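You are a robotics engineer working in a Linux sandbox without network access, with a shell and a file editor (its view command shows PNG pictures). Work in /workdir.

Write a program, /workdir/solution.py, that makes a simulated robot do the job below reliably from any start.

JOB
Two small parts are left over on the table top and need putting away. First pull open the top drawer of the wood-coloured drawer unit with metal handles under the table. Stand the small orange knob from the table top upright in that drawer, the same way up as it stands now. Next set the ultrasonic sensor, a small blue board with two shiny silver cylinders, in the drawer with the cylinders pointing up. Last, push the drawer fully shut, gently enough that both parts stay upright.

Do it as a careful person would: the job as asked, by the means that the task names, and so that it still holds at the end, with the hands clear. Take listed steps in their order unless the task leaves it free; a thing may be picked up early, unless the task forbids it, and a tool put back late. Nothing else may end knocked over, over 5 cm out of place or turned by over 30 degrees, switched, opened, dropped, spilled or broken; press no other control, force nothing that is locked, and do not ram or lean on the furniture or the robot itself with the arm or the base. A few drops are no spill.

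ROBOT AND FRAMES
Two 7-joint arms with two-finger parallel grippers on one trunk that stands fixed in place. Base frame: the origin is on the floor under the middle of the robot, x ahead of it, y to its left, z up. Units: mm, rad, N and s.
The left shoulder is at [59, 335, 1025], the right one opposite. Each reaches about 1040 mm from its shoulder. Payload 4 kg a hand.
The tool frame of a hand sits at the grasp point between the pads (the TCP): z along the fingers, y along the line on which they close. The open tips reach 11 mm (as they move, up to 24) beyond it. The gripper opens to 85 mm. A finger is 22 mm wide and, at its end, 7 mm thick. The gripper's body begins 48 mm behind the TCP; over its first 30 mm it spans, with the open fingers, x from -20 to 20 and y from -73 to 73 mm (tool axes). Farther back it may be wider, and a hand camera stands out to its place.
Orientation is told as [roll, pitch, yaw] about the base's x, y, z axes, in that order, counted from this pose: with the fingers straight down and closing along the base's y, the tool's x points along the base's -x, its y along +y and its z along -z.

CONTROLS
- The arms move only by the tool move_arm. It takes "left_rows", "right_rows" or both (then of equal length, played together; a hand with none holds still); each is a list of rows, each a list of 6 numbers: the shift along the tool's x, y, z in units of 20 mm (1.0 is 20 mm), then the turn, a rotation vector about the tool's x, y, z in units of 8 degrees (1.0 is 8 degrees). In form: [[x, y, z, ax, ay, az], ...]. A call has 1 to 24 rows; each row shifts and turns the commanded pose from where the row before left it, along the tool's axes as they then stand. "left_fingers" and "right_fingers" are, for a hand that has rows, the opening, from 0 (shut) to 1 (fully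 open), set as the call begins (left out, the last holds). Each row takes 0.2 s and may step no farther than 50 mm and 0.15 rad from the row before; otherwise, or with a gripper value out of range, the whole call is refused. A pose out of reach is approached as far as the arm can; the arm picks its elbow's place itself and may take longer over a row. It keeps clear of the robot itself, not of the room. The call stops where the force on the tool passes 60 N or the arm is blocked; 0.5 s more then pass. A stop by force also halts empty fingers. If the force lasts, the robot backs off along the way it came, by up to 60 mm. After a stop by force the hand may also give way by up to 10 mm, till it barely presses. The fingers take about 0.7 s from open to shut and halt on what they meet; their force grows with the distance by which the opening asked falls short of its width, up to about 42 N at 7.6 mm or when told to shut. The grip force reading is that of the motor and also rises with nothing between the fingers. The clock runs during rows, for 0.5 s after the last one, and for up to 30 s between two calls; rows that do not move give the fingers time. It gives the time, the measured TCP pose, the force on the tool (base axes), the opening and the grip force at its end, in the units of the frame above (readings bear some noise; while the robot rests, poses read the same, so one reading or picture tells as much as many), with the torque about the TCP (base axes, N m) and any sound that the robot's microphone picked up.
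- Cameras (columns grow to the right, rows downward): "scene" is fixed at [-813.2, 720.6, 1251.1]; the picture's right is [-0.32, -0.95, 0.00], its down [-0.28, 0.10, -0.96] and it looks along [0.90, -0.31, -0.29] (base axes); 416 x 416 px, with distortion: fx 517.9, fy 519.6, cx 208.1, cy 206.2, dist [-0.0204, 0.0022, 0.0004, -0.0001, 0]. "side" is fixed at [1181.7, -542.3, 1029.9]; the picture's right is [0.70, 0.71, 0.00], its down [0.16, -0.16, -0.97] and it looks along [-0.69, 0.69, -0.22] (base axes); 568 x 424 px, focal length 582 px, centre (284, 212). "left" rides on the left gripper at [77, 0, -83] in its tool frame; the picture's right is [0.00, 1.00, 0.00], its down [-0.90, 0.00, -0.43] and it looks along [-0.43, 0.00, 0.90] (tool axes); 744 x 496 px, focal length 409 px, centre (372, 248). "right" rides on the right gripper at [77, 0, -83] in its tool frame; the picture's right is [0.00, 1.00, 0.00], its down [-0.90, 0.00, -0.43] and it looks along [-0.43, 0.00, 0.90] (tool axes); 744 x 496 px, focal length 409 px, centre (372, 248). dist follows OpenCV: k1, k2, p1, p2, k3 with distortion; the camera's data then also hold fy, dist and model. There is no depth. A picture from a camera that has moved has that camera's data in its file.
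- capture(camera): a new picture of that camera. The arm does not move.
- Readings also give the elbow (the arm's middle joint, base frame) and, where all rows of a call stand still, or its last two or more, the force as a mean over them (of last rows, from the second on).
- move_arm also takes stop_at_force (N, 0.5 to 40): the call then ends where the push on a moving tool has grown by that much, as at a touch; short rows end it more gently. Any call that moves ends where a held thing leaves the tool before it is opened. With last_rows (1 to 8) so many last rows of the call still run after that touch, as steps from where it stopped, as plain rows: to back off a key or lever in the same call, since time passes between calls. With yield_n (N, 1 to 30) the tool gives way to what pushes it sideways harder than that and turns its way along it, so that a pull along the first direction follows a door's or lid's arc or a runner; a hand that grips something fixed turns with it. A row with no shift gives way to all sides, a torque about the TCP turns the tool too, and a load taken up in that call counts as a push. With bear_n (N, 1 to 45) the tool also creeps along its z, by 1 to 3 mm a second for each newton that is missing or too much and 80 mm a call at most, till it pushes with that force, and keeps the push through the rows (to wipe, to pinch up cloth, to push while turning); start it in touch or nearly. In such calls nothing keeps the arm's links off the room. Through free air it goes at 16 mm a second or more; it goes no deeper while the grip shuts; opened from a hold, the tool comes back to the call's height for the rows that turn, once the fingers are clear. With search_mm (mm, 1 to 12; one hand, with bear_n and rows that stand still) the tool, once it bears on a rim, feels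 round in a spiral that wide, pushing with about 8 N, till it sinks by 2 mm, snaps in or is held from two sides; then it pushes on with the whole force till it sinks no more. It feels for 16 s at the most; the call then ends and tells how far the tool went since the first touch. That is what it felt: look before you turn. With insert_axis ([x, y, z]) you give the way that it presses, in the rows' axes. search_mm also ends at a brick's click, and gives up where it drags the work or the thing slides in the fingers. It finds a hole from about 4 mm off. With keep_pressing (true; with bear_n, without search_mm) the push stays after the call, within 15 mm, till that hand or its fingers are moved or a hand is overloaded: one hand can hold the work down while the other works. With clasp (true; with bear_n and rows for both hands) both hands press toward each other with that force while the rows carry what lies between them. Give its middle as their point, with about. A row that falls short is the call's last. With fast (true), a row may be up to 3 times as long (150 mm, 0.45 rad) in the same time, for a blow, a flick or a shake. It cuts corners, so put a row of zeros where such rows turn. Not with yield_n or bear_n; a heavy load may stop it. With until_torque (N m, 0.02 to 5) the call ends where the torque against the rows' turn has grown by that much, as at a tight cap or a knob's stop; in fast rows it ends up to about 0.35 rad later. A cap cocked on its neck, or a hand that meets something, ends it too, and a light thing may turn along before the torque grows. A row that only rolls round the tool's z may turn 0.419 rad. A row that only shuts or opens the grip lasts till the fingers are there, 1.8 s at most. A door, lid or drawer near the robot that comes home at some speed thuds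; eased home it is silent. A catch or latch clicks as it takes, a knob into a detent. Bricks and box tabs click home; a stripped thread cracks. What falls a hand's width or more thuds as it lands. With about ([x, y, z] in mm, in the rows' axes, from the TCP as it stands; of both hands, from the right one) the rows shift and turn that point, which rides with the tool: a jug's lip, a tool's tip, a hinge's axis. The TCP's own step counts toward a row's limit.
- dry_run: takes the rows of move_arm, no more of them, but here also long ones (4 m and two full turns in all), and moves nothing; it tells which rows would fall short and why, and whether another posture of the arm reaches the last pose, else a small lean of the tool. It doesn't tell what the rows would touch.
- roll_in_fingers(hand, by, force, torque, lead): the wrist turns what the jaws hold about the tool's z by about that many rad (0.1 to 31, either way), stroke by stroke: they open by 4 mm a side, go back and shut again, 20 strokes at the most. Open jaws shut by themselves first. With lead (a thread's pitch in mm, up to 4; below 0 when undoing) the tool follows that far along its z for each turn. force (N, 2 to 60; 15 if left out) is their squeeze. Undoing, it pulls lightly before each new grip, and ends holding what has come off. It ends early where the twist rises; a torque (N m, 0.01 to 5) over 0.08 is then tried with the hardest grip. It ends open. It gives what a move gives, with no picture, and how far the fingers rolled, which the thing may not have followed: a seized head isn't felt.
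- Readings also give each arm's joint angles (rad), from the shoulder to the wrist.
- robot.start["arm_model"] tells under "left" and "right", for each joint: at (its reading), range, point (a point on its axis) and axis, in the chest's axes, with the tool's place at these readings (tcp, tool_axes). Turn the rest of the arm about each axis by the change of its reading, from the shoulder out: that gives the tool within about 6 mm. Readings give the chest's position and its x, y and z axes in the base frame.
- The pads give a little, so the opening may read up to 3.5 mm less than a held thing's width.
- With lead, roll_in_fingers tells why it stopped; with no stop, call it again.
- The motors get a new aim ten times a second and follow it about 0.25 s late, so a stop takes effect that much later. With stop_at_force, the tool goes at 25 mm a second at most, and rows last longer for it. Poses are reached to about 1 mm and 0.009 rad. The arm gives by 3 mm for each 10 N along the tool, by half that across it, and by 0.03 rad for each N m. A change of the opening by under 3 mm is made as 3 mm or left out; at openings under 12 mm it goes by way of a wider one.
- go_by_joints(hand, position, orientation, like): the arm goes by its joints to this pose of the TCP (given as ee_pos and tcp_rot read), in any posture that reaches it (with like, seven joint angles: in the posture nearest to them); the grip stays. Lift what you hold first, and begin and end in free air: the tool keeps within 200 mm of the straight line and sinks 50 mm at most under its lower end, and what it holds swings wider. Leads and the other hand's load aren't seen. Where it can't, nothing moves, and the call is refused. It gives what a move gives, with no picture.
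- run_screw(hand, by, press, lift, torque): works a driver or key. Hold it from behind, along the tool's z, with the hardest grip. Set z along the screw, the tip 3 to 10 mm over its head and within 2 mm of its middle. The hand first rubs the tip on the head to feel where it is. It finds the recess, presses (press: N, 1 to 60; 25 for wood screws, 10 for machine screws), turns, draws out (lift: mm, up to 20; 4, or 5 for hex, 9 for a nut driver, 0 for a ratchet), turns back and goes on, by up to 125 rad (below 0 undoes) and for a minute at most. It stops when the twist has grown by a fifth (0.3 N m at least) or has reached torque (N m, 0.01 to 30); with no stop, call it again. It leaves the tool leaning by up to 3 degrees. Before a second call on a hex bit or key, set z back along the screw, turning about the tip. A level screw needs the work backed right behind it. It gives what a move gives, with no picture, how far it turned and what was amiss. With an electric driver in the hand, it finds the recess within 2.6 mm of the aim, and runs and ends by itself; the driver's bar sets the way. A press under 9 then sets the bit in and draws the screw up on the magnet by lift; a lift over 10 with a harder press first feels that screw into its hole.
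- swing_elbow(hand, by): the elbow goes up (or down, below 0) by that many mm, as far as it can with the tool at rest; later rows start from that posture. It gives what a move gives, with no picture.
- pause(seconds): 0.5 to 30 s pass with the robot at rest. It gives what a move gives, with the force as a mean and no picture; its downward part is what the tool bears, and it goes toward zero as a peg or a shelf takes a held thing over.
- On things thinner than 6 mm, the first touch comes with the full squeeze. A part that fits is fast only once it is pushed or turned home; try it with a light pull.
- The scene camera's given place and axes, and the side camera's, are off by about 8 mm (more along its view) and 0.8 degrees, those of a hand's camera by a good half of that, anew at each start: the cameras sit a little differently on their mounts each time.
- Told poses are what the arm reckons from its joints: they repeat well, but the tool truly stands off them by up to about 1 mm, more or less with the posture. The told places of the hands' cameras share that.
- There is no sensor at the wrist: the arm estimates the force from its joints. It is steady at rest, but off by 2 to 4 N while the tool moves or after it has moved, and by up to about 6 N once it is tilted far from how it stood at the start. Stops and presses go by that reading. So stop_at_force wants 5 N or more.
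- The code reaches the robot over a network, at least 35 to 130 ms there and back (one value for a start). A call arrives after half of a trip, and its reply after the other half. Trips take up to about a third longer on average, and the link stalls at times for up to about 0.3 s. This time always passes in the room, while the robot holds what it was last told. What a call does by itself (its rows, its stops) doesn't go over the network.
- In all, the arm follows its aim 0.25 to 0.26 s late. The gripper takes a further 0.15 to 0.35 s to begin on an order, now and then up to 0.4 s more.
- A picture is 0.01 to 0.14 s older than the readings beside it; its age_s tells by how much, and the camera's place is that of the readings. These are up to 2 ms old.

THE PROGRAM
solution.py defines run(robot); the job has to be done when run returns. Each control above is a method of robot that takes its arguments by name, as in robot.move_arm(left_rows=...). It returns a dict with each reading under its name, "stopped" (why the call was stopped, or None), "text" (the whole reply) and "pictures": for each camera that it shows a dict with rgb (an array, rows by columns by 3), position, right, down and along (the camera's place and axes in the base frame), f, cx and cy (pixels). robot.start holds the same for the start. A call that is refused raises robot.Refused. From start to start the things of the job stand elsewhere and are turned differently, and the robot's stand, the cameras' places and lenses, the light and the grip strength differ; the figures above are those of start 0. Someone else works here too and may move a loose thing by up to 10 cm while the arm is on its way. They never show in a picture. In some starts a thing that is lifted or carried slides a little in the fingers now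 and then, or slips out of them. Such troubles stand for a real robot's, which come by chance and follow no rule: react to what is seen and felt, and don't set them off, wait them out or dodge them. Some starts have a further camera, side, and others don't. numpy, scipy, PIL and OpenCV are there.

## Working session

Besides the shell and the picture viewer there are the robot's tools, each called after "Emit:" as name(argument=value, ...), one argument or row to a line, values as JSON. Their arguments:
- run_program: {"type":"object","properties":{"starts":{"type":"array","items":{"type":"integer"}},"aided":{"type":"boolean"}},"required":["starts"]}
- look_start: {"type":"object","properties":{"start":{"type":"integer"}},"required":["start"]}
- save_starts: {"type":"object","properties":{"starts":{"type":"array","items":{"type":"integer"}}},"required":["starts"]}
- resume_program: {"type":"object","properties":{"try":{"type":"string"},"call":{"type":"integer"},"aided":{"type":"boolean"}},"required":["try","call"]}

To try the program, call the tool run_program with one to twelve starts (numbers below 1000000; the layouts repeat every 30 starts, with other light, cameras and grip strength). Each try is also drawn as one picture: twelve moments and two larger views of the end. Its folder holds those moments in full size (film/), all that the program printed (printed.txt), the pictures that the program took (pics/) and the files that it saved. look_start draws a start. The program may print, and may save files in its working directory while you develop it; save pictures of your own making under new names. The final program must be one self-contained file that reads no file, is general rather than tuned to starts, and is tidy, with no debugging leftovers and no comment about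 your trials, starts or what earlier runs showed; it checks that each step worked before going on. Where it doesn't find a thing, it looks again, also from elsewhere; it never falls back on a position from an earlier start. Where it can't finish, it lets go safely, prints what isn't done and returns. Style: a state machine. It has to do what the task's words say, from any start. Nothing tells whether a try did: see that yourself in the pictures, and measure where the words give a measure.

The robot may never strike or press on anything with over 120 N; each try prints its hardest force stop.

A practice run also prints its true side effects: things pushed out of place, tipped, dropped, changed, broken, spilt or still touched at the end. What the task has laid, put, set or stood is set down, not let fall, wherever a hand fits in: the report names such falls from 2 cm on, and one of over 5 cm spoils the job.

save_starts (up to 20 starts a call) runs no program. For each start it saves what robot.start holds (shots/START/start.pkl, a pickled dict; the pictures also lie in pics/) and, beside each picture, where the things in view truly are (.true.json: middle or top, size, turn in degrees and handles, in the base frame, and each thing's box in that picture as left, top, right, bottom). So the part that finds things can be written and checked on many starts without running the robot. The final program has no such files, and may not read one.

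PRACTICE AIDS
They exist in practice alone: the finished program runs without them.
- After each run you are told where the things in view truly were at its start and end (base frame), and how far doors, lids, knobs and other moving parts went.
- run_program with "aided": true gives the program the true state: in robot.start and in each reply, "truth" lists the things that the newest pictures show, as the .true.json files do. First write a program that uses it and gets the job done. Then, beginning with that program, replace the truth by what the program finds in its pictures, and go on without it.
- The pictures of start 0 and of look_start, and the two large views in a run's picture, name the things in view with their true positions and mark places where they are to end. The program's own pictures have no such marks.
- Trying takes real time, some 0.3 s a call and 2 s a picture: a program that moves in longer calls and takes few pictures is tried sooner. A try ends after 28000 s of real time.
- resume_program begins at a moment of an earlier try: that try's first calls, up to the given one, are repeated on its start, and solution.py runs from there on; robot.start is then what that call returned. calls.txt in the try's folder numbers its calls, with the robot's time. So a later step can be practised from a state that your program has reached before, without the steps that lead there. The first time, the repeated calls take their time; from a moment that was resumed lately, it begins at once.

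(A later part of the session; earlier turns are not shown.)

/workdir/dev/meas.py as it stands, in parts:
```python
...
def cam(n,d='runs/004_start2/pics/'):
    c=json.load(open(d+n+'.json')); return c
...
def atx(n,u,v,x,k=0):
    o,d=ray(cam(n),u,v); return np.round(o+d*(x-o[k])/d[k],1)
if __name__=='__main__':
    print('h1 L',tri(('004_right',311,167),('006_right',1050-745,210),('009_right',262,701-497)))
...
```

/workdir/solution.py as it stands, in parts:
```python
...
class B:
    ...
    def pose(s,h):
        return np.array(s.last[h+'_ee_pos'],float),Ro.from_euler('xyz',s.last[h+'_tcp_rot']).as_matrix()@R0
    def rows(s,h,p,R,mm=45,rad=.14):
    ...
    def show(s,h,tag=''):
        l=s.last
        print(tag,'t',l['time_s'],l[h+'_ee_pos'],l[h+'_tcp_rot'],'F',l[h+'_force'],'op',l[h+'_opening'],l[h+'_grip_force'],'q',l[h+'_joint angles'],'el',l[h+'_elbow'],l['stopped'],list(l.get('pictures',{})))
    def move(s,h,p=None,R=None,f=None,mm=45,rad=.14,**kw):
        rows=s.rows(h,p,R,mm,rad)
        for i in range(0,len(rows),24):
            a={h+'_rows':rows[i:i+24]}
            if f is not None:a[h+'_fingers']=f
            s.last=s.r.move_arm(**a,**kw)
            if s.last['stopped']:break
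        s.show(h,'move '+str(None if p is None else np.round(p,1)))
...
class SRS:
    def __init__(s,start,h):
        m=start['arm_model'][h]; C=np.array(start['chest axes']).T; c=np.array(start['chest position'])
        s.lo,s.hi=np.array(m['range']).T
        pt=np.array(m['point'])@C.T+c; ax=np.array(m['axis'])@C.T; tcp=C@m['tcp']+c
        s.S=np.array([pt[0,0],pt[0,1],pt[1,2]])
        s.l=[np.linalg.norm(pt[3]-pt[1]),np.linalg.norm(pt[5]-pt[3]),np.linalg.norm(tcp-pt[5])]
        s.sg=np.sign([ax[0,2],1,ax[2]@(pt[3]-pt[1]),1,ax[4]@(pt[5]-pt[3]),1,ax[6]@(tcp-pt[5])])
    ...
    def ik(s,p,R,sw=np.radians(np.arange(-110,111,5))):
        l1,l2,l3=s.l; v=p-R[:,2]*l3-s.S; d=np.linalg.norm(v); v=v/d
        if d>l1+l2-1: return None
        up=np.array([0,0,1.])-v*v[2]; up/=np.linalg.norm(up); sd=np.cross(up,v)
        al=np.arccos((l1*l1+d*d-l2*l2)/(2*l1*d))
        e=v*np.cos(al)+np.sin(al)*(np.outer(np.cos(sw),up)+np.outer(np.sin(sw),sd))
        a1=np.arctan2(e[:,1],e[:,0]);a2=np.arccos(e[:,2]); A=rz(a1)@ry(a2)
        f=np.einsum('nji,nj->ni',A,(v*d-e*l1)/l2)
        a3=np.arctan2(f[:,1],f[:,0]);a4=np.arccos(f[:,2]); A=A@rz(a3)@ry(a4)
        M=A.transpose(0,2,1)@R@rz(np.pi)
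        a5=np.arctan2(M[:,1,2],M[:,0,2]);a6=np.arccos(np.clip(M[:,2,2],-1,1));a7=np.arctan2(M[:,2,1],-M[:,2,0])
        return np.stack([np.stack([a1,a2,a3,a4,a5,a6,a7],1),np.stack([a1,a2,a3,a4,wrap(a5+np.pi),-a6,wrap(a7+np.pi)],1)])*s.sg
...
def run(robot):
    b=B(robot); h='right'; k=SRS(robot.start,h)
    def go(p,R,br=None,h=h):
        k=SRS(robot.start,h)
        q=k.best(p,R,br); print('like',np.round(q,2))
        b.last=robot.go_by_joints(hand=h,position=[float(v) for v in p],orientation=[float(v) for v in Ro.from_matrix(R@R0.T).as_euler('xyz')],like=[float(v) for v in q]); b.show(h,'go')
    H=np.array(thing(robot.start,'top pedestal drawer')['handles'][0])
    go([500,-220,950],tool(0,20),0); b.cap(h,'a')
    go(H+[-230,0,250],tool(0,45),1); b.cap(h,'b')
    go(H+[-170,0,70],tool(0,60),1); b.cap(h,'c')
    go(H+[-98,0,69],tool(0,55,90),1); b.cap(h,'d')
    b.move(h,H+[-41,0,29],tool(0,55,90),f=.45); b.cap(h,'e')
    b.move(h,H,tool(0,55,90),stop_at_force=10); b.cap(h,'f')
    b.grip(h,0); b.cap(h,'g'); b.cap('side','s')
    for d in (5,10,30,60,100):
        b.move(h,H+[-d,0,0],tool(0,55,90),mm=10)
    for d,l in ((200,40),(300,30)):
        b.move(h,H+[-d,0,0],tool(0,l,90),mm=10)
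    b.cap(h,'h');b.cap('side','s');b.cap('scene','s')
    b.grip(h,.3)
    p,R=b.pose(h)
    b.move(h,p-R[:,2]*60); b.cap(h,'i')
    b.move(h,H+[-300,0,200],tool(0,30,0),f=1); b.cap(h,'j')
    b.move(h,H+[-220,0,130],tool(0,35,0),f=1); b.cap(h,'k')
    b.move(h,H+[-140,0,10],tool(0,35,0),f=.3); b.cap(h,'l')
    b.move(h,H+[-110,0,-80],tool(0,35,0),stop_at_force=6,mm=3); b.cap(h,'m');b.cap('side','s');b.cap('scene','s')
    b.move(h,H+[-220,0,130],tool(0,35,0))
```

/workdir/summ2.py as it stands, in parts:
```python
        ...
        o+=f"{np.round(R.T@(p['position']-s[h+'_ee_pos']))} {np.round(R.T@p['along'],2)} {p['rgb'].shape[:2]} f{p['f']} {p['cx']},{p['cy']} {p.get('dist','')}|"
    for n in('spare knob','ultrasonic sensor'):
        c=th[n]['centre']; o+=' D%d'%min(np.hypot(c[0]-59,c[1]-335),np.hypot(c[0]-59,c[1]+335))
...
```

View /workdir/view/a.jpg

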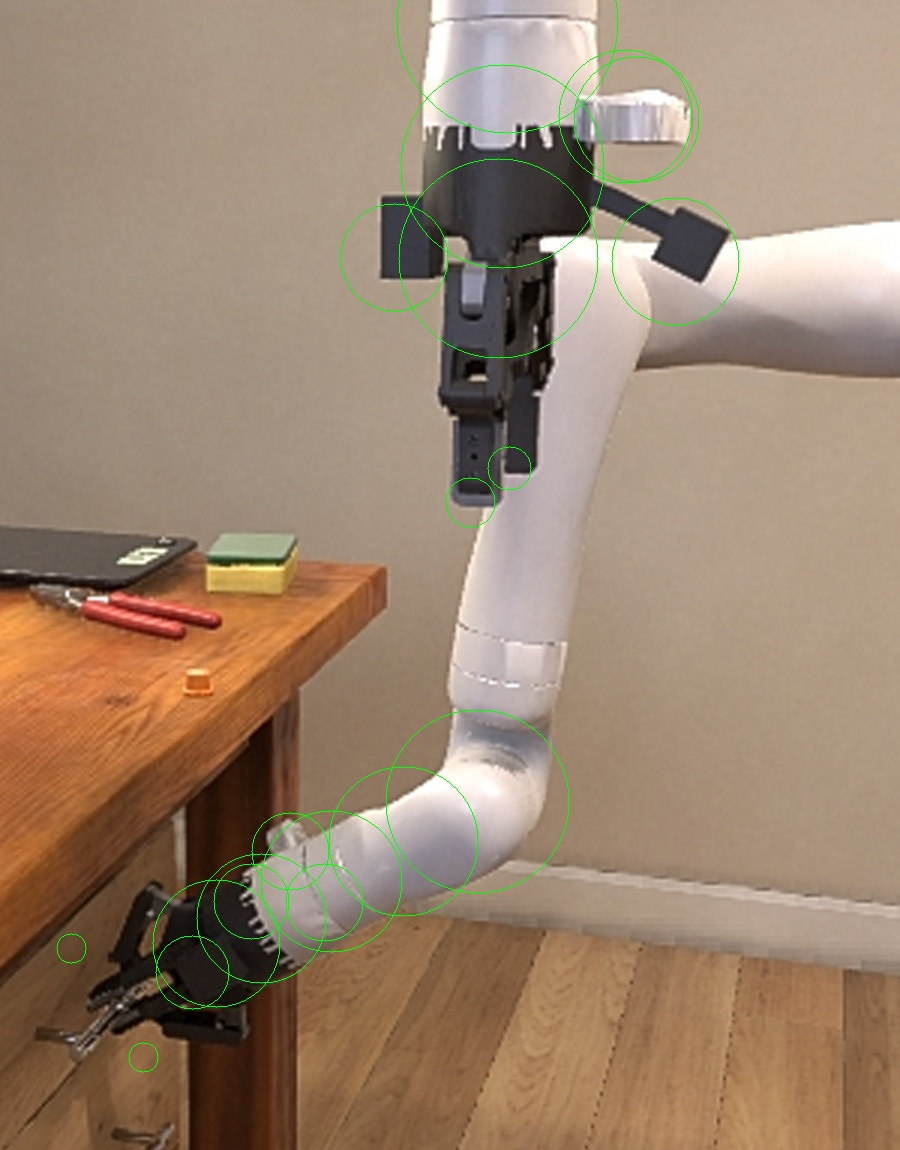

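```bash
cd /workdir && cat > dev/p0_head.py <<'E'
"""Put the orange knob and the ultrasonic sensor away in the top drawer, and shut it.

Lengths are in mm and angles in rad, in the robot's base frame unless stated.
"""
from dataclasses import dataclass

import cv2
import numpy as np
from scipy.optimize import least_squares
from scipy.spatial.transform import Rotation

HANDS = ("left", "right")
UP = np.array([0.0, 0.0, 1.0])
FINGERS_DOWN = np.diag([-1.0, 1.0, -1.0])
FULL_OPENING = 85.0
HALF_PAD = 11.0


class Trouble(Exception):
    """A step did not work; the message says what was found."""


# ---------------------------------------------------------------- geometry

def unit(v):
    return v / np.linalg.norm(v, axis=-1, keepdims=True)


def wrap(angle):
    return (angle + np.pi) % (2 * np.pi) - np.pi


def heading(azimuth):
    return np.array([np.cos(azimuth), np.sin(azimuth), 0.0])


def azimuth_of(v):
    return float(np.arctan2(v[1], v[0]))


def turn_z(a):
    c, s, o = np.cos(a), np.sin(a), np.zeros_like(a)
    return np.stack([c, -s, o, s, c, o, o, o, o + 1], -1).reshape(np.shape(a) + (3, 3))


def turn_y(a):
    c, s, o = np.cos(a), np.sin(a), np.zeros_like(a)
    return np.stack([c, o, s, o, o + 1, o, -s, o, c], -1).reshape(np.shape(a) + (3, 3))


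def tool_axes(azimuth, lean, roll=0.0):
    """Fingers leaning from straight down toward the azimuth; at roll 0 the camera is on top."""
    return turn_z(azimuth) @ turn_y(-lean) @ np.diag([1.0, -1.0, -1.0]) @ turn_z(roll)


def tip_reach(opening):
    """How far the finger tips reach beyond the TCP at this opening."""
    return np.sqrt(57.0 ** 2 - (opening / 2 - 5) ** 2) - 32.5


E
cat > dev/p2_motion.py <<'E'
# ---------------------------------------------------------------- furniture

@dataclass
class Table:
    top: float
    inward: np.ndarray      # level unit vector from the front edge into the table
    edge: float             # the front edge is where point @ inward equals this

    @property
    def left(self):
        return np.cross(UP, self.inward)

    @property
    def axes(self):
        return np.column_stack([self.inward, self.left, UP])

    def point(self, depth, along, height=0.0):
        return self.axes @ [self.edge + depth, along, self.top + height]

    def depth(self, points):
        return points @ self.inward - self.edge

    def boxes(self):
        """The top, the frame under it and the tall things at the back, in the table's axes."""
        e, t = self.edge, self.top
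        return [([e, -3000, t - 40], [3000, 3000, t]),
                ([e + 70, -3000, t - 135], [3000, 3000, t]),
                ([e + 130, -3000, 0], [3000, 3000, t]),
                ([e + 420, -3000, t], [3000, 3000, t + 200])]


@dataclass
class Drawer:
    """The drawer's parts are laid out from the middle of its handle, in the table's axes."""
    table: Table
    shut: np.ndarray
    pulled: float = 0.0
    floor: float = -26.0

    BAR_RADIUS = 6.0
    BAR_LENGTH = 168.0
    INSIDE_FRONT = 70.0
    INSIDE_HALF_WIDTH = 163.0

    @property
    def handle(self):
        return self.shut - self.table.inward * self.pulled

    def point(self, behind, aside, above=0.0):
        return self.handle + self.table.axes @ [behind, aside, self.floor + above]

    def local(self, points):
        return (points - self.handle) @ self.table.axes

    def covers(self, points, margin=0.0):
        """Whether these points lie over the drawer's floor."""
        at = self.local(points)
        return ((at[..., 0] > self.INSIDE_FRONT + margin)
                & (np.abs(at[..., 1]) < self.INSIDE_HALF_WIDTH - margin))

    def boxes(self):
        w = self.INSIDE_HALF_WIDTH
        parts = [([-6, -90, -6], [36, 90, 6]),
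                 ([36, -200, -60], [54, 200, 58]),
                 ([54, -w, -60], [self.INSIDE_FRONT, w, 33]),
                 ([54, w, -60], [600, w + 14, 33]),
                 ([54, -w - 14, -60], [600, -w, 33]),
                 ([54, -w, -60], [600, w, self.floor])]
        origin = self.handle @ self.table.axes
        return [(origin + low, origin + high) for low, high in parts]


class Room:
    """What is known of the furniture, for keeping the arms clear of it."""

    def __init__(self):
        self.table = None
        self.drawer = None

    def clearance(self, centres, radii):
        """The smallest gap between the furniture and a set of balls (last but one axis)."""
        if self.table is None:
            return np.full(centres.shape[:-2], 1000.0)
        boxes = self.table.boxes() + (self.drawer.boxes() if self.drawer else [])
        at = centres @ self.table.axes
        gap = np.full(at.shape[:-1], 1000.0)
        for low, high in boxes:
            outside = np.maximum(np.asarray(low) - at, at - np.asarray(high))
            distance = np.linalg.norm(np.maximum(outside, 0), axis=-1)
            gap = np.minimum(gap, distance + np.minimum(outside.max(-1), 0))
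        return (gap - radii).min(-1)

    def catches(self, points):
        """Whether the table or the open drawer lies under these points."""
        return (self.table.depth(points) > 15) | self.drawer.covers(points, 15)


# ---------------------------------------------------------------- arms

# Balls (x, y, z, radius in the tool frame) round the hand behind its fingers.
HAND_BALLS = np.array([
    [0, 0, -65, 28], [0, 48, -75, 22], [0, -48, -75, 22], [0, 0, -100, 42], [0, 0, -135, 44],
    [82, 0, -93, 26], [-44, 0, -98, 26], [58, 24, -152, 26], [58, -24, -152, 26],
    [0, 0, -185, 44], [0, 0, -245, 46]], float)


def finger_balls(opening):
    y, tip = opening / 2, tip_reach(opening)
    return np.array([[0, side * (y + out), tip - back, radius] for side in (-1, 1)
                     for out, back, radius in ((3, 8, 12), (7, 35, 15), (17, 62, 20))])


class Kinematics:
    """One arm as a shoulder, an elbow and a wrist, with the swing of the elbow left free."""

    SWINGS = np.radians(np.arange(-80.0, 81.0, 5.0))
    COMFORT = np.array([0.5, 0.4, 0.5, 0.25, 1.3, 0.5, 1.0])

    def __init__(self, start, hand):
        model = start["arm_model"][hand]
        chest, origin = np.array(start["chest axes"]).T, np.array(start["chest position"])
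        points = np.array(model["point"]) @ chest.T + origin
        axes = np.array(model["axis"]) @ chest.T
        upper, fore = points[3] - points[1], points[5] - points[3]
        tool = chest @ model["tcp"] + origin - points[5]
        self.low, self.high = np.array(model["range"]).T
        self.shoulder = np.array([points[0, 0], points[0, 1], points[1, 2]])
        self.lengths = np.linalg.norm([upper, fore, tool], axis=1)
        self.signs = np.sign([axes[0, 2], 1, axes[2] @ upper, 1, axes[4] @ fore, 1, axes[6] @ tool])

    def forward(self, joints):
        """Elbow, wrist, TCP and tool axes for any array of postures."""
        a = np.moveaxis(np.asarray(joints) * self.signs, -1, 0)
        axes = turn_z(a[0]) @ turn_y(a[1])
        elbow = self.shoulder + axes[..., 2] * self.lengths[0]
        axes = axes @ turn_z(a[2]) @ turn_y(a[3])
        wrist = elbow + axes[..., 2] * self.lengths[1]
        axes = axes @ turn_z(a[4]) @ turn_y(a[5]) @ turn_z(a[6] + np.pi)
        return elbow, wrist, wrist + axes[..., 2] * self.lengths[2], axes

    def stretch(self, position, axes):
        """The wrist's distance from the shoulder as a share of the most there can be."""
        wrist = position - axes[:, 2] * self.lengths[2]
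        return np.linalg.norm(wrist - self.shoulder) / self.lengths[:2].sum()

    def postures(self, position, axes):
        """The postures for a pose, by wrist bend and elbow swing, and how awkward each is."""
        upper, fore, tool = self.lengths
        line = position - axes[:, 2] * tool - self.shoulder
        span = np.clip(np.linalg.norm(line), upper - fore + 1, upper + fore - 1)
        along = unit(line)
        above = unit(UP - along * along[2])
        spread = np.arccos((upper ** 2 + span ** 2 - fore ** 2) / (2 * upper * span))
        arm = along * np.cos(spread) + np.sin(spread) * (
            np.outer(np.cos(self.SWINGS), above) + np.outer(np.sin(self.SWINGS), np.cross(above, along)))
        a1, a2 = np.arctan2(arm[:, 1], arm[:, 0]), np.arccos(arm[:, 2])
        frame = turn_z(a1) @ turn_y(a2)
        forearm = np.einsum("nji,nj->ni", frame, unit(along * span - arm * upper))
        a3, a4 = np.arctan2(forearm[:, 1], forearm[:, 0]), np.arccos(forearm[:, 2])
        rest = (frame @ turn_z(a3) @ turn_y(a4)).transpose(0, 2, 1) @ axes @ turn_z(np.pi)
        a5 = np.arctan2(rest[:, 1, 2], rest[:, 0, 2])
        a6 = np.arccos(np.clip(rest[:, 2, 2], -1, 1))
        a7 = np.arctan2(rest[:, 2, 1], -rest[:, 2, 0])
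        joints = self.signs * np.concatenate([
            np.column_stack([a1, a2, a3, a4, a5, a6, a7]),
            np.column_stack([a1, a2, a3, a4, wrap(a5 + np.pi), -a6, wrap(a7 + np.pi)])])
        spare = np.minimum(joints - self.low, self.high - joints)
        cost = 4 * (np.maximum(self.COMFORT - spare, 0) ** 2).sum(1) + 0.4 * np.tile(self.SWINGS, 2) ** 2
        cost[spare.min(1) < 0.04] = np.inf
        if self.stretch(position, axes) > 0.98:
            cost[:] = np.inf
        return joints, cost

    def balls(self, joints, opening):
        """Centres and radii of balls that cover the arm in these postures."""
        elbow, wrist, tcp, axes = self.forward(joints)
        hand = np.vstack([finger_balls(opening), HAND_BALLS])
        links = [a + (b - a) * share for a, b in ((self.shoulder, elbow), (elbow, wrist))
                 for share in (0.25, 0.5, 0.75, 1.0)]
        centres = np.concatenate([tcp[..., None, :] + hand[:, :3] @ np.swapaxes(axes, -1, -2),
                                  np.stack(links, -2)], -2)
        return centres, np.concatenate([hand[:, 3], [55, 55, 60, 70, 55, 50, 50, 60]])


class Arms:
    """Moves the two arms and keeps their latest readings."""

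    def __init__(self, robot, room):
        self.robot, self.room = robot, room
        self.reading = robot.start
        self.model = {hand: Kinematics(robot.start, hand) for hand in HANDS}
        self.random = np.random.default_rng(0)

    def position(self, hand):
        return np.array(self.reading[hand + "_ee_pos"], float)

    def axes(self, hand):
        return Rotation.from_euler("xyz", self.reading[hand + "_tcp_rot"]).as_matrix() @ FINGERS_DOWN

    def joints(self, hand):
        return np.array(self.reading[hand + "_joint angles"], float)

    def opening(self, hand):
        return float(self.reading[hand + "_opening"])

    def force(self, hand):
        return np.array(self.reading[hand + "_force"], float)

    def play(self, hand, rows, opening=None, **options):
        """Runs rows of any number; returns why they were stopped, or None."""
        if opening is not None:
            options[hand + "_fingers"] = float(np.clip(opening / FULL_OPENING, 0, 1))
        rows = np.asarray(rows, float).tolist()
        for first in range(0, len(rows), 24):
            self.reading = self.robot.move_arm(**{hand + "_rows": rows[first:first + 24]}, **options)
            if self.reading["stopped"]:
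                return self.reading["stopped"]
        return None

    def grip(self, hand, opening):
        self.play(hand, np.zeros((4, 6)), opening)
        return self.opening(hand)

    def slide(self, hand, position, axes=None, step=25.0, **options):
        """Moves the tool on a straight line; returns why it was stopped, or None."""
        begin = self.axes(hand)
        shift = position - self.position(hand)
        turn = np.zeros(3) if axes is None else Rotation.from_matrix(begin.T @ axes).as_rotvec()
        count = int(max(np.linalg.norm(shift) / step, np.linalg.norm(turn) / 0.08)) + 1
        frames = begin @ Rotation.from_rotvec(np.outer(np.arange(count) / count, turn)).as_matrix()
        rows = np.hstack([shift @ frames / 20, np.tile(turn / np.radians(8), (count, 1))]) / count
        return self.play(hand, rows, **options)

    def clearance(self, hand, joints):
        """How far this arm, in these postures, stays from the furniture and from the other arm."""
        other = HANDS[1 - HANDS.index(hand)]
        centres, radii = self.model[hand].balls(joints, self.opening(hand))
        others, other_radii = self.model[other].balls(self.joints(other), self.opening(other))
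        gap = self.room.clearance(centres, radii)
        for centre, radius in zip(others[9:], other_radii[9:]):
            apart = np.linalg.norm(centres - centre, axis=-1) - radii - radius
            gap = np.minimum(gap, apart.min(-1) - 20)
        return gap

    def posture(self, hand, poses):
        """The best posture for the first of these poses that also suits the rest, and its cost."""
        solved = [self.model[hand].postures(*pose) for pose in poses]
        cost = sum(cost for _, cost in solved) / len(solved)
        for (before, _), (after, _) in zip(solved, solved[1:]):
            cost = cost + 0.5 * np.maximum(np.abs(after - before).max(1) - 0.7, 0) ** 2
        joints = solved[0][0]
        best = np.argmin(cost + 0.01 * np.abs(joints - self.joints(hand)).sum(1))
        return joints[best], cost[best]

    def route(self, hand, goal, carrying):
        """Postures to pass through so that the arm keeps clear; a load stays over furniture."""
        model, begin = self.model[hand], self.joints(hand)
        wanted = min(40.0, self.clearance(hand, np.array([begin, goal])).min() - 2)
        shares = np.linspace(0, 1, 16)[:, None]
        best = (np.inf, None)
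        middle = (begin + goal) / 2
        for spread in (0.0, 0.12, 0.25, 0.12, 0.5, 0.12):
            vias = middle + spread * self.random.normal(size=(150 if spread else 1, 7))
            vias = np.clip(vias, model.low + 0.1, model.high - 0.1)[:, None]
            paths = np.concatenate([begin + (vias - begin) * shares, vias + (goal - vias) * shares], 1)
            fault = np.maximum(wanted - self.clearance(hand, paths).min(1), 0)
            if carrying:
                fault += 20 * (~self.room.catches(model.forward(paths)[2])).mean(1)
            if spread == 0 and fault[0] == 0:
                return [goal]
            cost = fault + 3 * np.linalg.norm(vias[:, 0] - (begin + goal) / 2, axis=1)
            pick = np.argmin(cost)
            if cost[pick] < best[0]:
                best, middle = (cost[pick], paths[pick]), vias[pick, 0]
        if self.clearance(hand, best[1]).min() < min(wanted, 15.0) - 3:
            raise Trouble(f"no clear way for the {hand} arm")
        return [middle, goal]

    def travel(self, hand, position, axes, then=(), carrying=False):
        """Goes through free air to a pose, in a posture that also suits the poses that follow."""
        goal, cost = self.posture(hand, [(position, axes), *then])
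        if not np.isfinite(cost):
            raise Trouble(f"a pose is out of reach of the {hand} arm")
        for joints in self.route(hand, goal, carrying):
            pose = (position, axes) if joints is goal else self.model[hand].forward(joints)[2:]
            angles = Rotation.from_matrix(pose[1] @ FINGERS_DOWN).as_euler("xyz")
            self.reading = self.robot.go_by_joints(
                hand=hand, position=pose[0].tolist(), orientation=angles.tolist(), like=joints.tolist())
            if self.reading["stopped"]:
                return self.reading["stopped"]
        return None

    def park(self, hand):
        """Puts the arm out of the way, high on its own side."""
        shoulder = self.model[hand].shoulder
        azimuth = 0.7 * np.sign(shoulder[1])
        position = shoulder + 400 * heading(azimuth) + 20 * UP
        if np.linalg.norm(position - self.position(hand)) > 20:
            self.travel(hand, position, tool_axes(azimuth, 0.2))


E
cat > dev/aided.py <<'E'
import json
def thing(o,name):
    r=[x for x in o['truth'] if x['name']==name]
    return r[0] if r else None
class Spy:
    def __init__(s,r):
        s.r=r; s.start=r.start; s.Refused=r.Refused; s.last=r.start; s.n=0
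    def __getattr__(s,n):
        def f(**k):
            o=getattr(s.r,n)(**k); s.last=o; s.n+=1
            if n in('move_arm','go_by_joints'):
                h=k.get('hand') or ('left' if 'left_rows' in k else 'right')
                print('  ',s.n,n[:2],h[0],o['time_s'],o[h+'_ee_pos'],'F',o[h+'_force'],'op',o[h+'_opening'],o[h+'_grip_force'],'q',np.round(o[h+'_joint angles'],2).tolist(),'dq',round(float(np.abs(np.array(k['like'])-o[h+'_joint angles']).max()),2) if 'like' in k else '',(o['stopped'] or '')[:150],{a:b for a,b in o.items() if 'sound' in a or 'hear' in a} or '')
            return o
        return f
def run(robot):
    import pickle
    robot=Spy(robot); room=Room(); A=Arms(robot,room); rad=np.radians; cnt=[0]
    def cap(h,tag):
        o=robot.capture(camera=h); p=dict(o['pictures'][h]); 
        pickle.dump(dict(pic=p,hand=h,tag=tag,truth=o['truth'],pos=A.position(h),axes=A.axes(h),op=A.opening(h)),open(f'c{cnt[0]:02d}_{tag}.pkl','wb')); cnt[0]+=1
        return o
    d=thing(robot.start,'top pedestal drawer') or dict(handles=[[712.,-120,516]],axis=[-1,0,0])
    H=np.array(d['handles'][0]); n=-unit(np.array(d['axis'],float)); az=azimuth_of(n)
    T=room.table=Table(760.,n,H@n-97)
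    other=lambda h:HANDS[1-HANDS.index(h)]
    hh=min(HANDS,key=lambda h:np.linalg.norm(A.model[h].shoulder-H))
    for h in (other(hh),hh):
        S=A.model[h].shoulder
        if -T.depth(S)>800: continue
        A.park(other(h))
        aim=T.point(100,0.6*S@T.left+0.4*(np.array([450,0,0])@T.left if abs(az)<.1 else S@T.left))
        a=azimuth_of(aim-S)
        for i,(da,lean,roll,dist) in enumerate(((0,55,0,400),(0,20,80,320),(0,20,-80,320))):
            R=tool_axes(a+da,rad(lean),rad(roll)); look=R@[-.43,0,.9]
            p=aim-look*dist-R@[77,0,-83]
            while A.model[h].stretch(p,R)>.95: p=p-10*heading(a)
            A.travel(h,p,R); cap(h,f'cal{i}')
    h=hh; A.park(other(h))
    L=lambda u,v,z:H+T.axes@[u,v,z]
    A.travel(h,L(-250,0,230),tool_axes(az,rad(55))); cap(h,'ha')
    D=room.drawer=Drawer(T,H)
    A.travel(h,L(-170,0,70),tool_axes(az,rad(60))); cap(h,'hb')
    roll=rad(90)
    G=lambda l:tool_axes(az,rad(l),roll)
    A.grip(h,40)
    A.travel(h,H-G(55)[:,2]*90,G(55),then=[(H,G(55)),(L(-300,0,0),G(30))]); cap(h,'hc')
    A.slide(h,H,G(55),step=8,stop_at_force=12); A.grip(h,0)
    A.slide(h,L(-100,0,0),G(55),step=10); A.slide(h,L(-300,0,0),G(30),step=12)
    D.pulled=(H-A.position(h))@n
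    A.grip(h,28); A.slide(h,A.position(h)-G(30)[:,2]*110); cap(h,'hd')
    used=[]
    for name in('spare knob','ultrasonic sensor'):
      for attempt in range(3):
        t=thing(robot.last,name) or thing(robot.start,name); P=np.array(t['centre'],float); P[2]=t['foot_top_z'][0]
        print('PICK',t)
        if t['tilt']>20 or P[2]<700: print('TIPPED or fallen'); break
        best=None
        for h in HANDS:
            S=A.model[h].shoulder; ra=azimuth_of(P-S)
            opts=[(ra,44,0)] if 'knob' in name else [(rad(t['yaw'])+k*np.pi/2,65 if k%2==0 else 50,k%2) for k in range(4)]
            for a,op,k in opts:
                for lean in range(15,56,5):
                    R=tool_axes(a,rad(lean)); p=P+UP*25-heading(a)*10
                    q,c=A.posture(h,[(p-R[:,2]*80,R),(p,R)]); c+=lean/20+30*max(0,A.model[h].stretch(p,R)-.95)
                    if best is None or c<best[0]: best=(c,h,a,rad(lean),op,k)
        c,h,a,lean,op,k=best; print('plan',c,h,np.degrees([a,lean]),op,k)
        if not np.isfinite(c): print('NOPLAN'); break
        A.park(other(h)); R=tool_axes(a,lean)
        def at(P,o): return P-heading(a)*11*np.cos(2*lean)-R@[-11,0,tip_reach(o)]
        w=15 if 'knob' in name else (44 if k==0 else 18)
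        A.travel(h,at(P,w)-R[:,2]*90,R,then=[(at(P,w),R)]); A.grip(h,op); o=cap(h,'hover_'+name[-4:])
        t2=thing(o,name)
        if np.linalg.norm(np.array(t2['centre'])-t['centre'])>3: print('MOVED',t2); continue
        A.slide(h,at(P,w)+UP*25,R); o=cap(h,'near_'+name[-4:]); t2=thing(o,name)
        if np.linalg.norm(np.array(t2['centre'])-t['centre'])>3: print('MOVED late',t2); A.slide(h,at(P,w)-R[:,2]*90); continue
        A.slide(h,at(P,w)+UP*6,R); A.slide(h,at(P,w)-UP*12,step=2,stop_at_force=6)
        A.slide(h,A.position(h)+UP*(3+(tip_reach(w)-tip_reach(op))*np.cos(lean))); z0=A.position(h)[2]
        print('gap',z0-at(P,w)[2])
        A.grip(h,0); r=A.slide(h,A.position(h)+UP*35,step=10); o=cap(h,'held_'+name[-4:]); print('HELD',thing(o,name))
        if A.opening(h)<5: print('LOST at lift'); A.slide(h,A.position(h)-R[:,2]*60); cap(h,'lost'); continue
        best=None; S=A.model[h].shoulder
        for u in range(110,260,20):
          for v in range(-100,101,25):
            Q=D.point(u,v)
            if any(np.linalg.norm(Q-x)<85 for x in used): continue
            for da in range(-40,41,20):
                b=azimuth_of(Q-S)+rad(da); Rb=tool_axes(b,lean); p=Q+UP*(z0-760)
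                ps=p-np.outer([0,40,80,130],Rb[:,2]); gap=room.clearance(ps[:,None]+HAND_BALLS[:,:3]@Rb.T,HAND_BALLS[:,3]).min()
                if gap<10: continue
                q,c=A.posture(h,[(ps[-1],Rb),(p,Rb)]); c+=max(0,35-gap)*.1+max(0,T.depth(Q)+30)*.01+abs(abs(v)-50)*.003
                if best is None or c<best[0]: best=(c,Q,p,Rb,gap,u,v,da)
        c,Q,p,Rb,gap,u,v,da=best; print('place',c,gap,u,v,da)
        r=A.travel(h,p-Rb[:,2]*130,Rb,then=[(p,Rb)],carrying=True)
        o=cap(h,'over_'+name[-4:]); print('OVER',thing(o,name))
        if A.opening(h)<5 or r: print('LOST on way'); A.grip(h,44); cap(h,'lost'); continue
        r=A.slide(h,p-Rb[:,2]*20,Rb,step=15); r=r or A.slide(h,p+UP*8); r=r or A.slide(h,p-UP*10,step=2,stop_at_force=6)
        print('down',A.position(h)[2]-p[2])
        A.grip(h,A.opening(h)+18); A.slide(h,A.position(h)-Rb[:,2]*130,step=15); o=cap(h,'put_'+name[-4:]); print('PUT',thing(o,name))
        used.append(Q); break
    h=hh; A.park(other(h)); A.grip(h,30)
    A.travel(h,D.handle-G(30)[:,2]*110,G(30),then=[(D.handle,G(30)),(H,G(55))]); cap(h,'he')
    A.slide(h,D.handle,G(30),step=8,stop_at_force=12); A.grip(h,0)
    A.slide(h,L(-100,0,0),G(55),step=8); A.slide(h,L(-15,0,0),step=6); A.slide(h,L(8,0,0),step=1.5,stop_at_force=14)
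    print('shut at',(A.position(h)-H)@n); D.pulled=0
    A.grip(h,40); A.slide(h,A.position(h)-G(55)[:,2]*90); cap(h,'hf')
E
cat dev/p0_head.py dev/p2_motion.py dev/aided.py > solution.py; python3 -c "import solution"
```

```text
(no output)
```

Emit:
run_program(
  starts=[2,0],
  aided=true,
)

```text
start 2: the program crashed; ended at 51 s after 14 calls; force stops 0; side effects: none; picture: runs/006_start2/film.png
truly, at the start (base frame, mm): top pedestal drawer middle [1003.0, -220.0, 503.0], slid to 0.0 (shut 0.0, open 455.0); spare knob middle [692.0, -191.0, 767.0], turned -56.0 degrees; ultrasonic sensor middle [872.0, -14.0, 768.0], turned 118.0 degrees; sponge middle [760.0, -510.0, 776.0]; pliers middle [818.0, -368.0, 768.0], turned -20.0 degrees
truly, at the end (base frame, mm): top pedestal drawer middle [1003.0, -220.0, 503.0], slid to 0.0 (shut 0.0, open 455.0); spare knob middle [692.0, -191.0, 767.0], turned -56.0 degrees; ultrasonic sensor middle [872.0, -14.0, 768.0], turned 118.0 degrees; pliers middle [818.0, -368.0, 768.0], turned -20.0 degrees; soldering tile middle [1015.0, -115.0, 763.0], turned -88.0 degrees; solder reel middle [1022.0, -226.0, 773.0], turned -90.0 degrees; wire offcut middle [988.0, 68.0, 775.0], turned -104.0 degrees; sponge middle [760.0, -510.0, 776.0]; wire offcut middle [1000.0, 65.0, 775.0], turned -92.0 degrees; steel parts dish middle [1000.0, 65.0, 781.0], turned -90.0 degrees; wire offcut middle [1012.0, 62.0, 775.0], turned -80.0 degrees
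truly, parts that move: top pedestal drawer slides from 0 (shut) to 455 (open) mm: 0 at the start, 0 to 0 on the way, 0 at the end; test key slides from 0 (shut) to 3 (open) mm: -0 at the start, -0 to -0 on the way, -0 at the end; sprung contact slides from 0 (shut) to 3 (open) mm: 0 at the start, 0 to 0 on the way, 0 at the end; kitchen scale tare button slides from 0 (shut) to 2 (open) mm: -0 at the start, -0 to -0 on the way, -0 at the end; solder wire turns from 0 (shut) to 70 (open) degrees: 0 at the start, 0 to 0 on the way, 0 at the end
   1 go r 8.4 [366.1, -587.5, 1044.6] F [-0.6, 0.7, 2.0] op 85.2 0.1 q [-0.1, 0.1, 0.67, 1.8, -0.08, 1.07, 0.09] dq 0.06  
   2 go l 16.0 [595.3, 229.9, 996.8] F [-0.7, -2.2, -1.0] op 85.2 0.0 q [0.15, 0.26, -0.04, 2.26, -0.02, -0.34, 0.03] dq 0.04  
   4 go l 20.5 [694.4, 150.6, 956.3] F [0.0, 0.3, 0.4] op 85.2 0.0 q [0.27, 0.66, -0.03, 1.26, 0.07, 0.87, 1.25] dq 0.03  
   6 go l 28.6 [716.9, 268.1, 956.5] F [1.1, -0.6, -0.1] op 85.2 0.1 q [0.09, 0.66, 0.03, 1.26, -0.08, 0.88, -1.24] dq 0.03  
   8 go l 33.0 [365.8, 587.9, 1045.2] F [0.8, 1.2, -1.3] op 85.2 0.0 q [-0.63, 0.09, 0.09, 1.78, -0.01, 1.07, 0.01] dq 0.09  
   9 go r 37.9 [595.6, -229.5, 996.7] F [-1.1, 1.6, 1.0] op 85.2 0.1 q [0.15, 0.26, -0.04, 2.26, -0.01, -0.35, 0.02] dq 0.04  
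   11 go r 42.4 [716.2, -267.9, 955.7] F [0.2, 2.8, 0.8] op 85.2 0.2 q [0.09, 0.66, 0.02, 1.26, -0.07, 0.87, -1.24] dq 0.02  
   13 go r 50.4 [695.3, -150.1, 956.2] F [-0.8, 0.5, -0.9] op 85.2 0.1 q [0.26, 0.67, -0.05, 1.26, 0.08, 0.87, 1.24] dq 0.05  
Traceback (most recent call last):
  File "solution.py", line 402, in run
    A.travel(h,L(-250,0,230),tool_axes(az,rad(55))); cap(h,'ha')
    ~~~~~~~~^^^^^^^^^^^^^^^^^^^^^^^^^^^^^^^^^^^^^^^
  File "solution.py", line 343, in travel
    raise Trouble(f"a pose is out of reach of the {hand} arm")
<run_path>.Trouble: a pose is out of reach of the right arm

start 0: the program crashed; ended at 8 s after 1 calls; force stops 0; side effects: none; picture: runs/006_start0/film.png
truly, at the start (base frame, mm): top pedestal drawer middle [864.0, 554.0, 503.0], slid to 0.0 (shut 0.0, open 455.0); spare knob middle [518.0, 681.0, 767.0], turned -30.0 degrees; ultrasonic sensor middle [519.0, 529.0, 768.0], turned -41.0 degrees; wire offcut middle [650.0, 747.0, 775.0], turned -59.0 degrees; wire offcut middle [661.0, 753.0, 775.0], turned -47.0 degrees; steel parts dish middle [661.0, 753.0, 781.0], turned -45.0 degrees; soldering tile middle [799.0, 637.0, 763.0], turned -43.0 degrees; cross screwdriver middle [604.0, 881.0, 775.0], turned 41.0 degrees; cell tester middle [525.0, 924.0, 776.0], turned -45.0 degrees; speed dial middle [761.0, 868.0, 818.0], turned to -120.0 degrees (shut -120.0, open 120.0); solder reel middle [882.0, 563.0, 773.0], turned -45.0 degrees
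truly, at the end (base frame, mm): top pedestal drawer middle [864.0, 554.0, 503.0], slid to 0.0 (shut 0.0, open 455.0); spare knob middle [518.0, 681.0, 767.0], turned -30.0 degrees; ultrasonic sensor middle [519.0, 529.0, 768.0], turned -41.0 degrees; wire offcut middle [650.0, 747.0, 775.0], turned -59.0 degrees; wire offcut middle [661.0, 753.0, 775.0], turned -47.0 degrees; steel parts dish middle [661.0, 753.0, 781.0], turned -45.0 degrees; soldering tile middle [799.0, 637.0, 763.0], turned -43.0 degrees; cross screwdriver middle [604.0, 881.0, 775.0], turned 41.0 degrees; cell tester middle [525.0, 924.0, 776.0], turned -45.0 degrees; speed dial middle [761.0, 868.0, 818.0], turned to -120.0 degrees (shut -120.0, open 120.0); solder reel middle [882.0, 563.0, 773.0], turned -45.0 degrees
truly, parts that move: top pedestal drawer slides from 0 (shut) to 455 (open) mm: 0 at the start, 0 to 0 on the way, 0 at the end; speed dial turns from -120 (shut) to 120 (open) degrees: -120 at the start, -120 to -120 on the way, -120 at the end
   1 go r 7.5 [366.1, -587.3, 1044.8] F [0.4, 0.6, 1.0] op 85.3 0.1 q [-0.72, 0.09, -0.02, 1.79, 0.0, 1.06, -0.0] dq 0.02  
Traceback (most recent call last):
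  File "solution.py", line 399, in run
    A.travel(h,p,R); cap(h,f'cal{i}')
    ~~~~~~~~^^^^^^^
  File "solution.py", line 343, in travel
    raise Trouble(f"a pose is out of reach of the {hand} arm")
<run_path>.Trouble: a pose is out of reach of the left arm
```

```bash
cd /workdir && python3 - <<'E'
import sys; sys.path.insert(0,'dev')
import meas,numpy as np
meas.cam.__defaults__=('shots/0/pics/',)
print([meas.atx('000_side',u,v,740,2) for u,v in((286,200),(200,186))],[meas.atx('000_scene',u,v,740,2) for u,v in((175,300),(211,362))])
print(meas.atx('000_side',286,217,150))
meas.cam.__defaults__=('shots/4/pics/',)
k=416/400
print([meas.atx('000_scene',u*k,(v-400)*k,740,2) for u,v in((43,455),(380,520),(390,450))])
E
```

```text
[array([188.2, 451.4, 740. ]), array([-117. ,  417.8,  740. ])] [array([142.3, 468.1, 740. ]), array([-94.5, 470. , 740. ])]
[150.  489.6 684.2]
[array([ 165.2, -465.8,  740. ]), array([150.7, 455.7, 740. ]), array([-51.8, 451.9, 740. ])]
```

```bash
cd /workdir && python3 - <<'E'
s=open('dev/p2_motion.py').read()
s=s.replace('''    def clearance(self, centres, radii):
        """The smallest gap between the furniture and a set of balls (last but one axis)."""
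        if self.table is None:
            return np.full(centres.shape[:-2], 1000.0)
        boxes = self.table.boxes() + (self.drawer.boxes() if self.drawer else [])
        at = centres @ self.table.axes
        gap = np.full(at.shape[:-1], 1000.0)
        for low, high in boxes:
            outside = np.maximum(np.asarray(low) - at, at - np.asarray(high))
            distance = np.linalg.norm(np.maximum(outside, 0), axis=-1)
            gap = np.minimum(gap, distance + np.minimum(outside.max(-1), 0))
        return (gap - radii).min(-1)
''','''    def clearance(self, centres, radii):
        """The smallest gap between the furniture and a set of balls (last but one axis)."""
        gap = box_distance(centres, self.TRUNK)
        if self.table:
            boxes = self.table.boxes() + (self.drawer.boxes() if self.drawer else [])
            gap = np.minimum(gap, box_distance(centres @ self.table.axes, boxes))
        return (gap - radii).min(-1)
''')
s=s.replace('''clear of it."""

    def __init__(self):''','''clear of it."""

    TRUNK = [([-120, -470, 680], [160, 470, 740]), ([-90, -90, 0], [90, 90, 740])]

    def __init__(self):''')
s=s.replace('''@dataclass
class Table:''','''def box_distance(points, boxes):
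    """The distance from each point to the nearest box; negative inside."""
    gap = np.full(points.shape[:-1], np.inf)
    for low, high in boxes:
        outside = np.maximum(np.asarray(low) - points, points - np.asarray(high))
        distance = np.linalg.norm(np.maximum(outside, 0), axis=-1)
        gap = np.minimum(gap, distance + np.minimum(outside.max(-1), 0))
    return gap


@dataclass
class Table:''')
s=s.replace('''    def park(self, hand):''','''    def view(self, hand, aim, azimuth, lean, roll, distance):
        """Points the hand's camera at a place, as nearly in the way asked as the arm can."""
        best = (np.inf, None)
        for turn, tilt, scale in product((0, -0.3, 0.3, -0.6, 0.6), (0, -0.15, 0.15, -0.3, 0.3, -0.5),
                                         (1, 0.85, 1.15, 0.7)):
            axes = tool_axes(azimuth + turn, lean + tilt, roll)
            position = aim - axes @ (CAMERA_AT + CAMERA_LOOKS * distance * scale)
            joints, cost = self.posture(hand, [(position, axes)])
            cost += 3 * turn ** 2 + 8 * tilt ** 2 + 6 * (scale - 1) ** 2
            if cost < best[0] and self.clearance(hand, joints) > 35:
                best = (cost, (position, axes))
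        if best[1] is None:
            raise Trouble(f"the {hand} camera cannot be brought to a view")
        return self.travel(hand, *best[1])

    def park(self, hand):''')
open('dev/p2_motion.py','w').write(s)
s=open('dev/p0_head.py').read()
s=s.replace("from dataclasses import dataclass\n","from dataclasses import dataclass\nfrom itertools import product\n")
s=s.replace("HALF_PAD = 11.0\n","HALF_PAD = 11.0\nCAMERA_AT = np.array([77.0, 0.0, -83.0])\nCAMERA_LOOKS = np.array([-0.43, 0.0, 0.903])\n")
open('dev/p0_head.py','w').write(s)
s=open('dev/aided.py').read()
a=s.index("            R=tool_axes(a+da,rad(lean),rad(roll))"); b=s.index("    h=hh; A.park(other(h))\n")
s=s[:a]+"            A.view(h,aim,a+da,rad(lean),rad(roll),dist); cap(h,f'cal{i}')\n"+s[b:]
s=s.replace("A.travel(h,L(-250,0,230),tool_axes(az,rad(55)))","A.view(h,H,az,rad(60),0,350)")
s=s.replace("A.travel(h,L(-170,0,70),tool_axes(az,rad(60)))","A.view(h,H,az,rad(75),0,240)")
s=s.replace("    A.grip(h,40)\n","""    A.grip(h,40)
    for pull in (300,285,270,255,240):
        q,c=A.posture(h,[(L(-pull,0,0),G(30))]); ce,ra=A.model[h].balls(q,12)
        if (box_distance(ce,room.TRUNK)-ra).min()>20: break
    print('pull',pull)
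""").replace("L(-300,0,0)","L(-pull,0,0)")
open('dev/aided.py','w').write(s)
E
cat > dev/mock.py <<'E'
import sys,pickle,json,glob,io,contextlib,os,numpy as np,runpy,traceback
from scipy.spatial.transform import Rotation as Ro
M=runpy.run_path('/workdir/solution.py')
def truth(i):
    th={}
    for f in glob.glob(f'/workdir/shots/{i}/pics/*.true.json'):
        for t in json.load(open(f))['things']: th.setdefault(t['name'],t)
    return list(th.values())
class Mock:
    class Refused(Exception): pass
    def __init__(s,i):
        s.start=pickle.load(open(f'/workdir/shots/{i}/start.pkl','rb')); s.start['truth']=truth(i)
        s.st=dict(s.start); s.k={h:M['Kinematics'](s.start,h) for h in('left','right')}; s.ngo=0
    def capture(s,camera): return dict(s.st)
    def set(s,h,p,R,like):
        Q,c=s.k[h].postures(np.array(p),R); d=np.abs(Q-like).sum(1)+np.where(np.isfinite(c),0,100); q=Q[d.argmin()]
        if d.min()>50: print('MOCK unreachable',np.round(p))
        s.st[h+'_ee_pos']=np.round(p,1).tolist(); s.st[h+'_tcp_rot']=Ro.from_matrix(R@M['FINGERS_DOWN']).as_euler('xyz').tolist(); s.st[h+'_joint angles']=q.tolist()
    def go_by_joints(s,hand,position,orientation,like):
        s.ngo+=1; s.set(hand,position,Ro.from_euler('xyz',orientation).as_matrix()@M['FINGERS_DOWN'],like); return dict(s.st)
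    def move_arm(s,**k):
        h='left' if 'left_rows' in k else 'right'
        p=np.array(s.st[h+'_ee_pos']);R=Ro.from_euler('xyz',s.st[h+'_tcp_rot']).as_matrix()@M['FINGERS_DOWN']
        for r in k[h+'_rows']:
            p=p+R@np.array(r[:3])*20;R=R@Ro.from_rotvec(np.radians(8)*np.array(r[3:])).as_matrix()
            if 'stop_at_force' in k and np.linalg.norm(r[:3])<.11: p=p-R@np.array(r[:3])*14
            s.set(h,p,R,s.st[h+'_joint angles'])
        if h+'_fingers' in k: s.st[h+'_opening']=max(12,k[h+'_fingers']*85)
        return dict(s.st)
if __name__=='__main__':
  os.makedirs('/tmp/mock',exist_ok=True); os.chdir('/tmp/mock')
  for i in (map(int,sys.argv[1:]) if sys.argv[1:] else range(30)):
    m=Mock(i); f=io.StringIO(); err=''
    try:
        with contextlib.redirect_stdout(f): M['run'](m)
    except Exception as e: err=traceback.format_exc().splitlines(); err=[l for l in err if 'in run' in l][-1][-20:]+err[-1]
    print(i,'go',m.ngo,' | '.join(l for l in f.getvalue().splitlines() if l.startswith(('plan','place','pull','MOCK','NOPLAN'))).replace('np.float64','')[:400],err)
E
sed -i "s/print('plan',c,h,np.degrees(\[a,lean\]),op,k)/print('plan',round(c,1),h,np.degrees([a,lean]).round(),k)/; s/print('place',c,gap,u,v,da)/print('place',round(c,1),round(gap),u,v,da)/" dev/aided.py
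cat dev/p0_head.py dev/p2_motion.py dev/aided.py > solution.py; time python3 dev/mock.py
```

```text
0 go 18 pull 300 | plan 0.8 left [37. 15.] 0 | place 2.3 12 130 50 0 | plan 0.8 left [-41.  15.] 0 | place 2.4 11 130 -50 20 
1 go 20 pull 300 | MOCK unreachable [ 368. -220.  592.] | MOCK unreachable [ 357. -220.  611.] | plan 1.2 right [19. 25.] 0 | place 1.5 20 150 50 40 | plan 0.8 right [-9. 15.] 1 | place 2.2 15 130 -100 40 y", line 489, in run<run_path>.Trouble: a pose is out of reach of the right arm
2 go 22 pull 300 | plan 0.8 right [12. 15.] 0 | place 2.2 13 130 -50 40 | plan 1.8 right [388.  35.] 1 | place 1.0 26 170 25 40 
3 go 23 pull 300 | plan 0.8 left [-24.  15.] 0 | place 2.1 14 130 50 0 | plan 0.8 right [314.  15.] 0 | place 2.4 11 130 -50 40 
4 go 23 pull 300 | plan 0.8 left [-9. 15.] 0 | place 2.1 14 130 50 0 | plan 1.0 left [-28.  20.] 0 | place 2.0 15 150 -50 0 
5 go 16 pull 270 | plan 1.0 left [-18.  20.] 0 y", line 480, in runTypeError: cannot unpack non-iterable NoneType object
6 go 22 pull 300 | plan 1.2 right [16. 25.] 0 | place 1.5 20 150 -50 40 | plan 1.2 right [394.  25.] 1 | place 1.5 20 150 50 40 
7 go 11 pull 300 y", line 434, in run<run_path>.Trouble: a pose is out of reach of the left arm
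8 go 23 pull 300 | MOCK unreachable [ 368. -220.  592.] | MOCK unreachable [ 357. -220.  611.] | plan 0.8 left [-19.  15.] 0 | place 2.2 13 130 50 0 | plan 0.8 left [-71.  15.] 0 | place 2.4 11 130 -50 0 y", line 489, in run<run_path>.Trouble: a pose is out of reach of the right arm
9 go 22 pull 300 | plan 0.8 right [ 9. 15.] 0 | place 2.1 14 130 50 20 | plan 1.2 right [22. 25.] 0 | place 1.5 20 150 -50 40 
10 go 23 pull 300 | plan 1.5 left [-18.  30.] 0 | place 1.5 20 170 -50 0 | plan 0.8 left [370.  15.] 1 | place 2.3 12 130 50 0 
11 go 23 pull 300 | plan 0.8 left [-15.  15.] 0 | place 2.1 14 130 50 0 | plan 2.0 left [333.  40.] 1 | place 1.5 23 190 -25 0 
12 go 24 pull 300 | plan 0.8 right [11. 15.] 0 | place 2.1 14 130 50 20 | plan 0.8 left [347.  15.] 1 | place 2.0 15 130 -50 0 
13 go 22 pull 300 | plan 0.8 right [ 9. 15.] 0 | place 2.1 14 130 50 20 | plan 1.2 right [390.  25.] 1 | place 1.4 21 150 -50 40 
14 go 22 pull 300 | plan 0.8 right [13. 15.] 0 | place 2.1 14 130 50 20 | plan 1.9 right [357.  35.] 1 | place 1.0 26 170 -25 40 
15 go 20 pull 300 | MOCK unreachable [ 368. -220.  592.] | MOCK unreachable [ 357. -220.  611.] | plan 0.8 right [11. 15.] 0 | place 2.1 14 130 75 20 | plan 0.8 right [12. 15.] 0 | place 2.3 14 130 -100 40 y", line 489, in run<run_path>.Trouble: a pose is out of reach of the right arm
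16 go 23 pull 300 | plan 1.0 left [-15.  20.] 0 | place 2.2 13 150 50 0 | plan 1.2 right [377.  25.] 1 | place 1.4 21 150 -50 40 
17 go 23 pull 300 | plan 1.3 left [-10.  25.] 0 | place 1.5 20 150 50 -20 | plan 1.0 right [ 5. 20.] 1 | place 1.9 16 150 -50 40 
18 go 23 pull 300 | MOCK unreachable [ 368. -220.  592.] | MOCK unreachable [ 357. -220.  611.] | plan 0.8 right [13. 15.] 0 | place 2.1 14 130 75 20 | plan 0.8 left [-52.  15.] 1 | place 2.3 12 130 -50 0 y", line 489, in run<run_path>.Trouble: a pose is out of reach of the right arm
19 go 22 pull 300 | plan 0.8 right [17. 15.] 0 | place 2.2 13 130 50 20 | plan 1.2 right [355.  25.] 1 | place 1.5 20 150 -50 40 
20 go 23 pull 300 | plan 1.5 left [-16.  30.] 0 | place 1.5 20 170 50 0 | plan 0.8 right [-27.  15.] 0 | place 2.4 11 130 -50 40 
21 go 24 pull 300 | plan 1.0 left [-19.  20.] 0 | place 2.0 15 150 -50 -20 | plan 2.0 right [24. 40.] 1 | place 1.2 23 170 50 20 
22 go 25 pull 300 | plan 1.5 right [21. 30.] 0 | place 1.6 19 170 50 20 | plan 0.8 left [-21.  15.] 1 | place 2.2 13 130 -50 0 
23 go 23 pull 300 | plan 1.0 left [-13.  20.] 0 | place 2.1 14 150 -50 0 | plan 0.8 left [-62.  15.] 0 | place 2.3 12 130 50 0 
24 go 23 pull 300 | plan 0.8 left [-10.  15.] 0 | place 2.1 14 130 50 0 | plan 1.2 right [17. 20.] 0 | place 2.0 15 150 -50 40 
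25 go 22 pull 300 | plan 0.8 right [24. 15.] 0 | place 2.1 14 130 50 20 | plan 0.8 right [392.  15.] 1 | place 2.3 12 130 -50 40 
26 go 23 pull 300 | plan 0.8 left [-34.  15.] 0 | place 2.1 14 130 50 0 | plan 1.2 right [399.  25.] 1 | place 1.7 18 150 -50 40 
27 go 19 pull 300 | plan 1.0 left [-13.  20.] 0 | place 2.0 15 150 -50 0 | plan 1.4 right [42. 25.] 0 | place 1.5 20 150 50 40 y", line 481, in run<run_path>.Trouble: no clear way for the right arm
28 go 23 pull 300 | plan 0.8 left [-12.  15.] 0 | place 2.2 13 130 50 0 | plan 1.8 left [27. 35.] 0 | place 1.8 18 170 -25 -20 
29 go 18 pull 300 | plan 0.8 left [46. 15.] 0 | place 2.1 14 130 50 0 | plan 0.8 left [298.  15.] 0 | place 2.3 12 130 -50 0 
real	4m20.221s
user	3m47.697s
sys	0m18.451s
```

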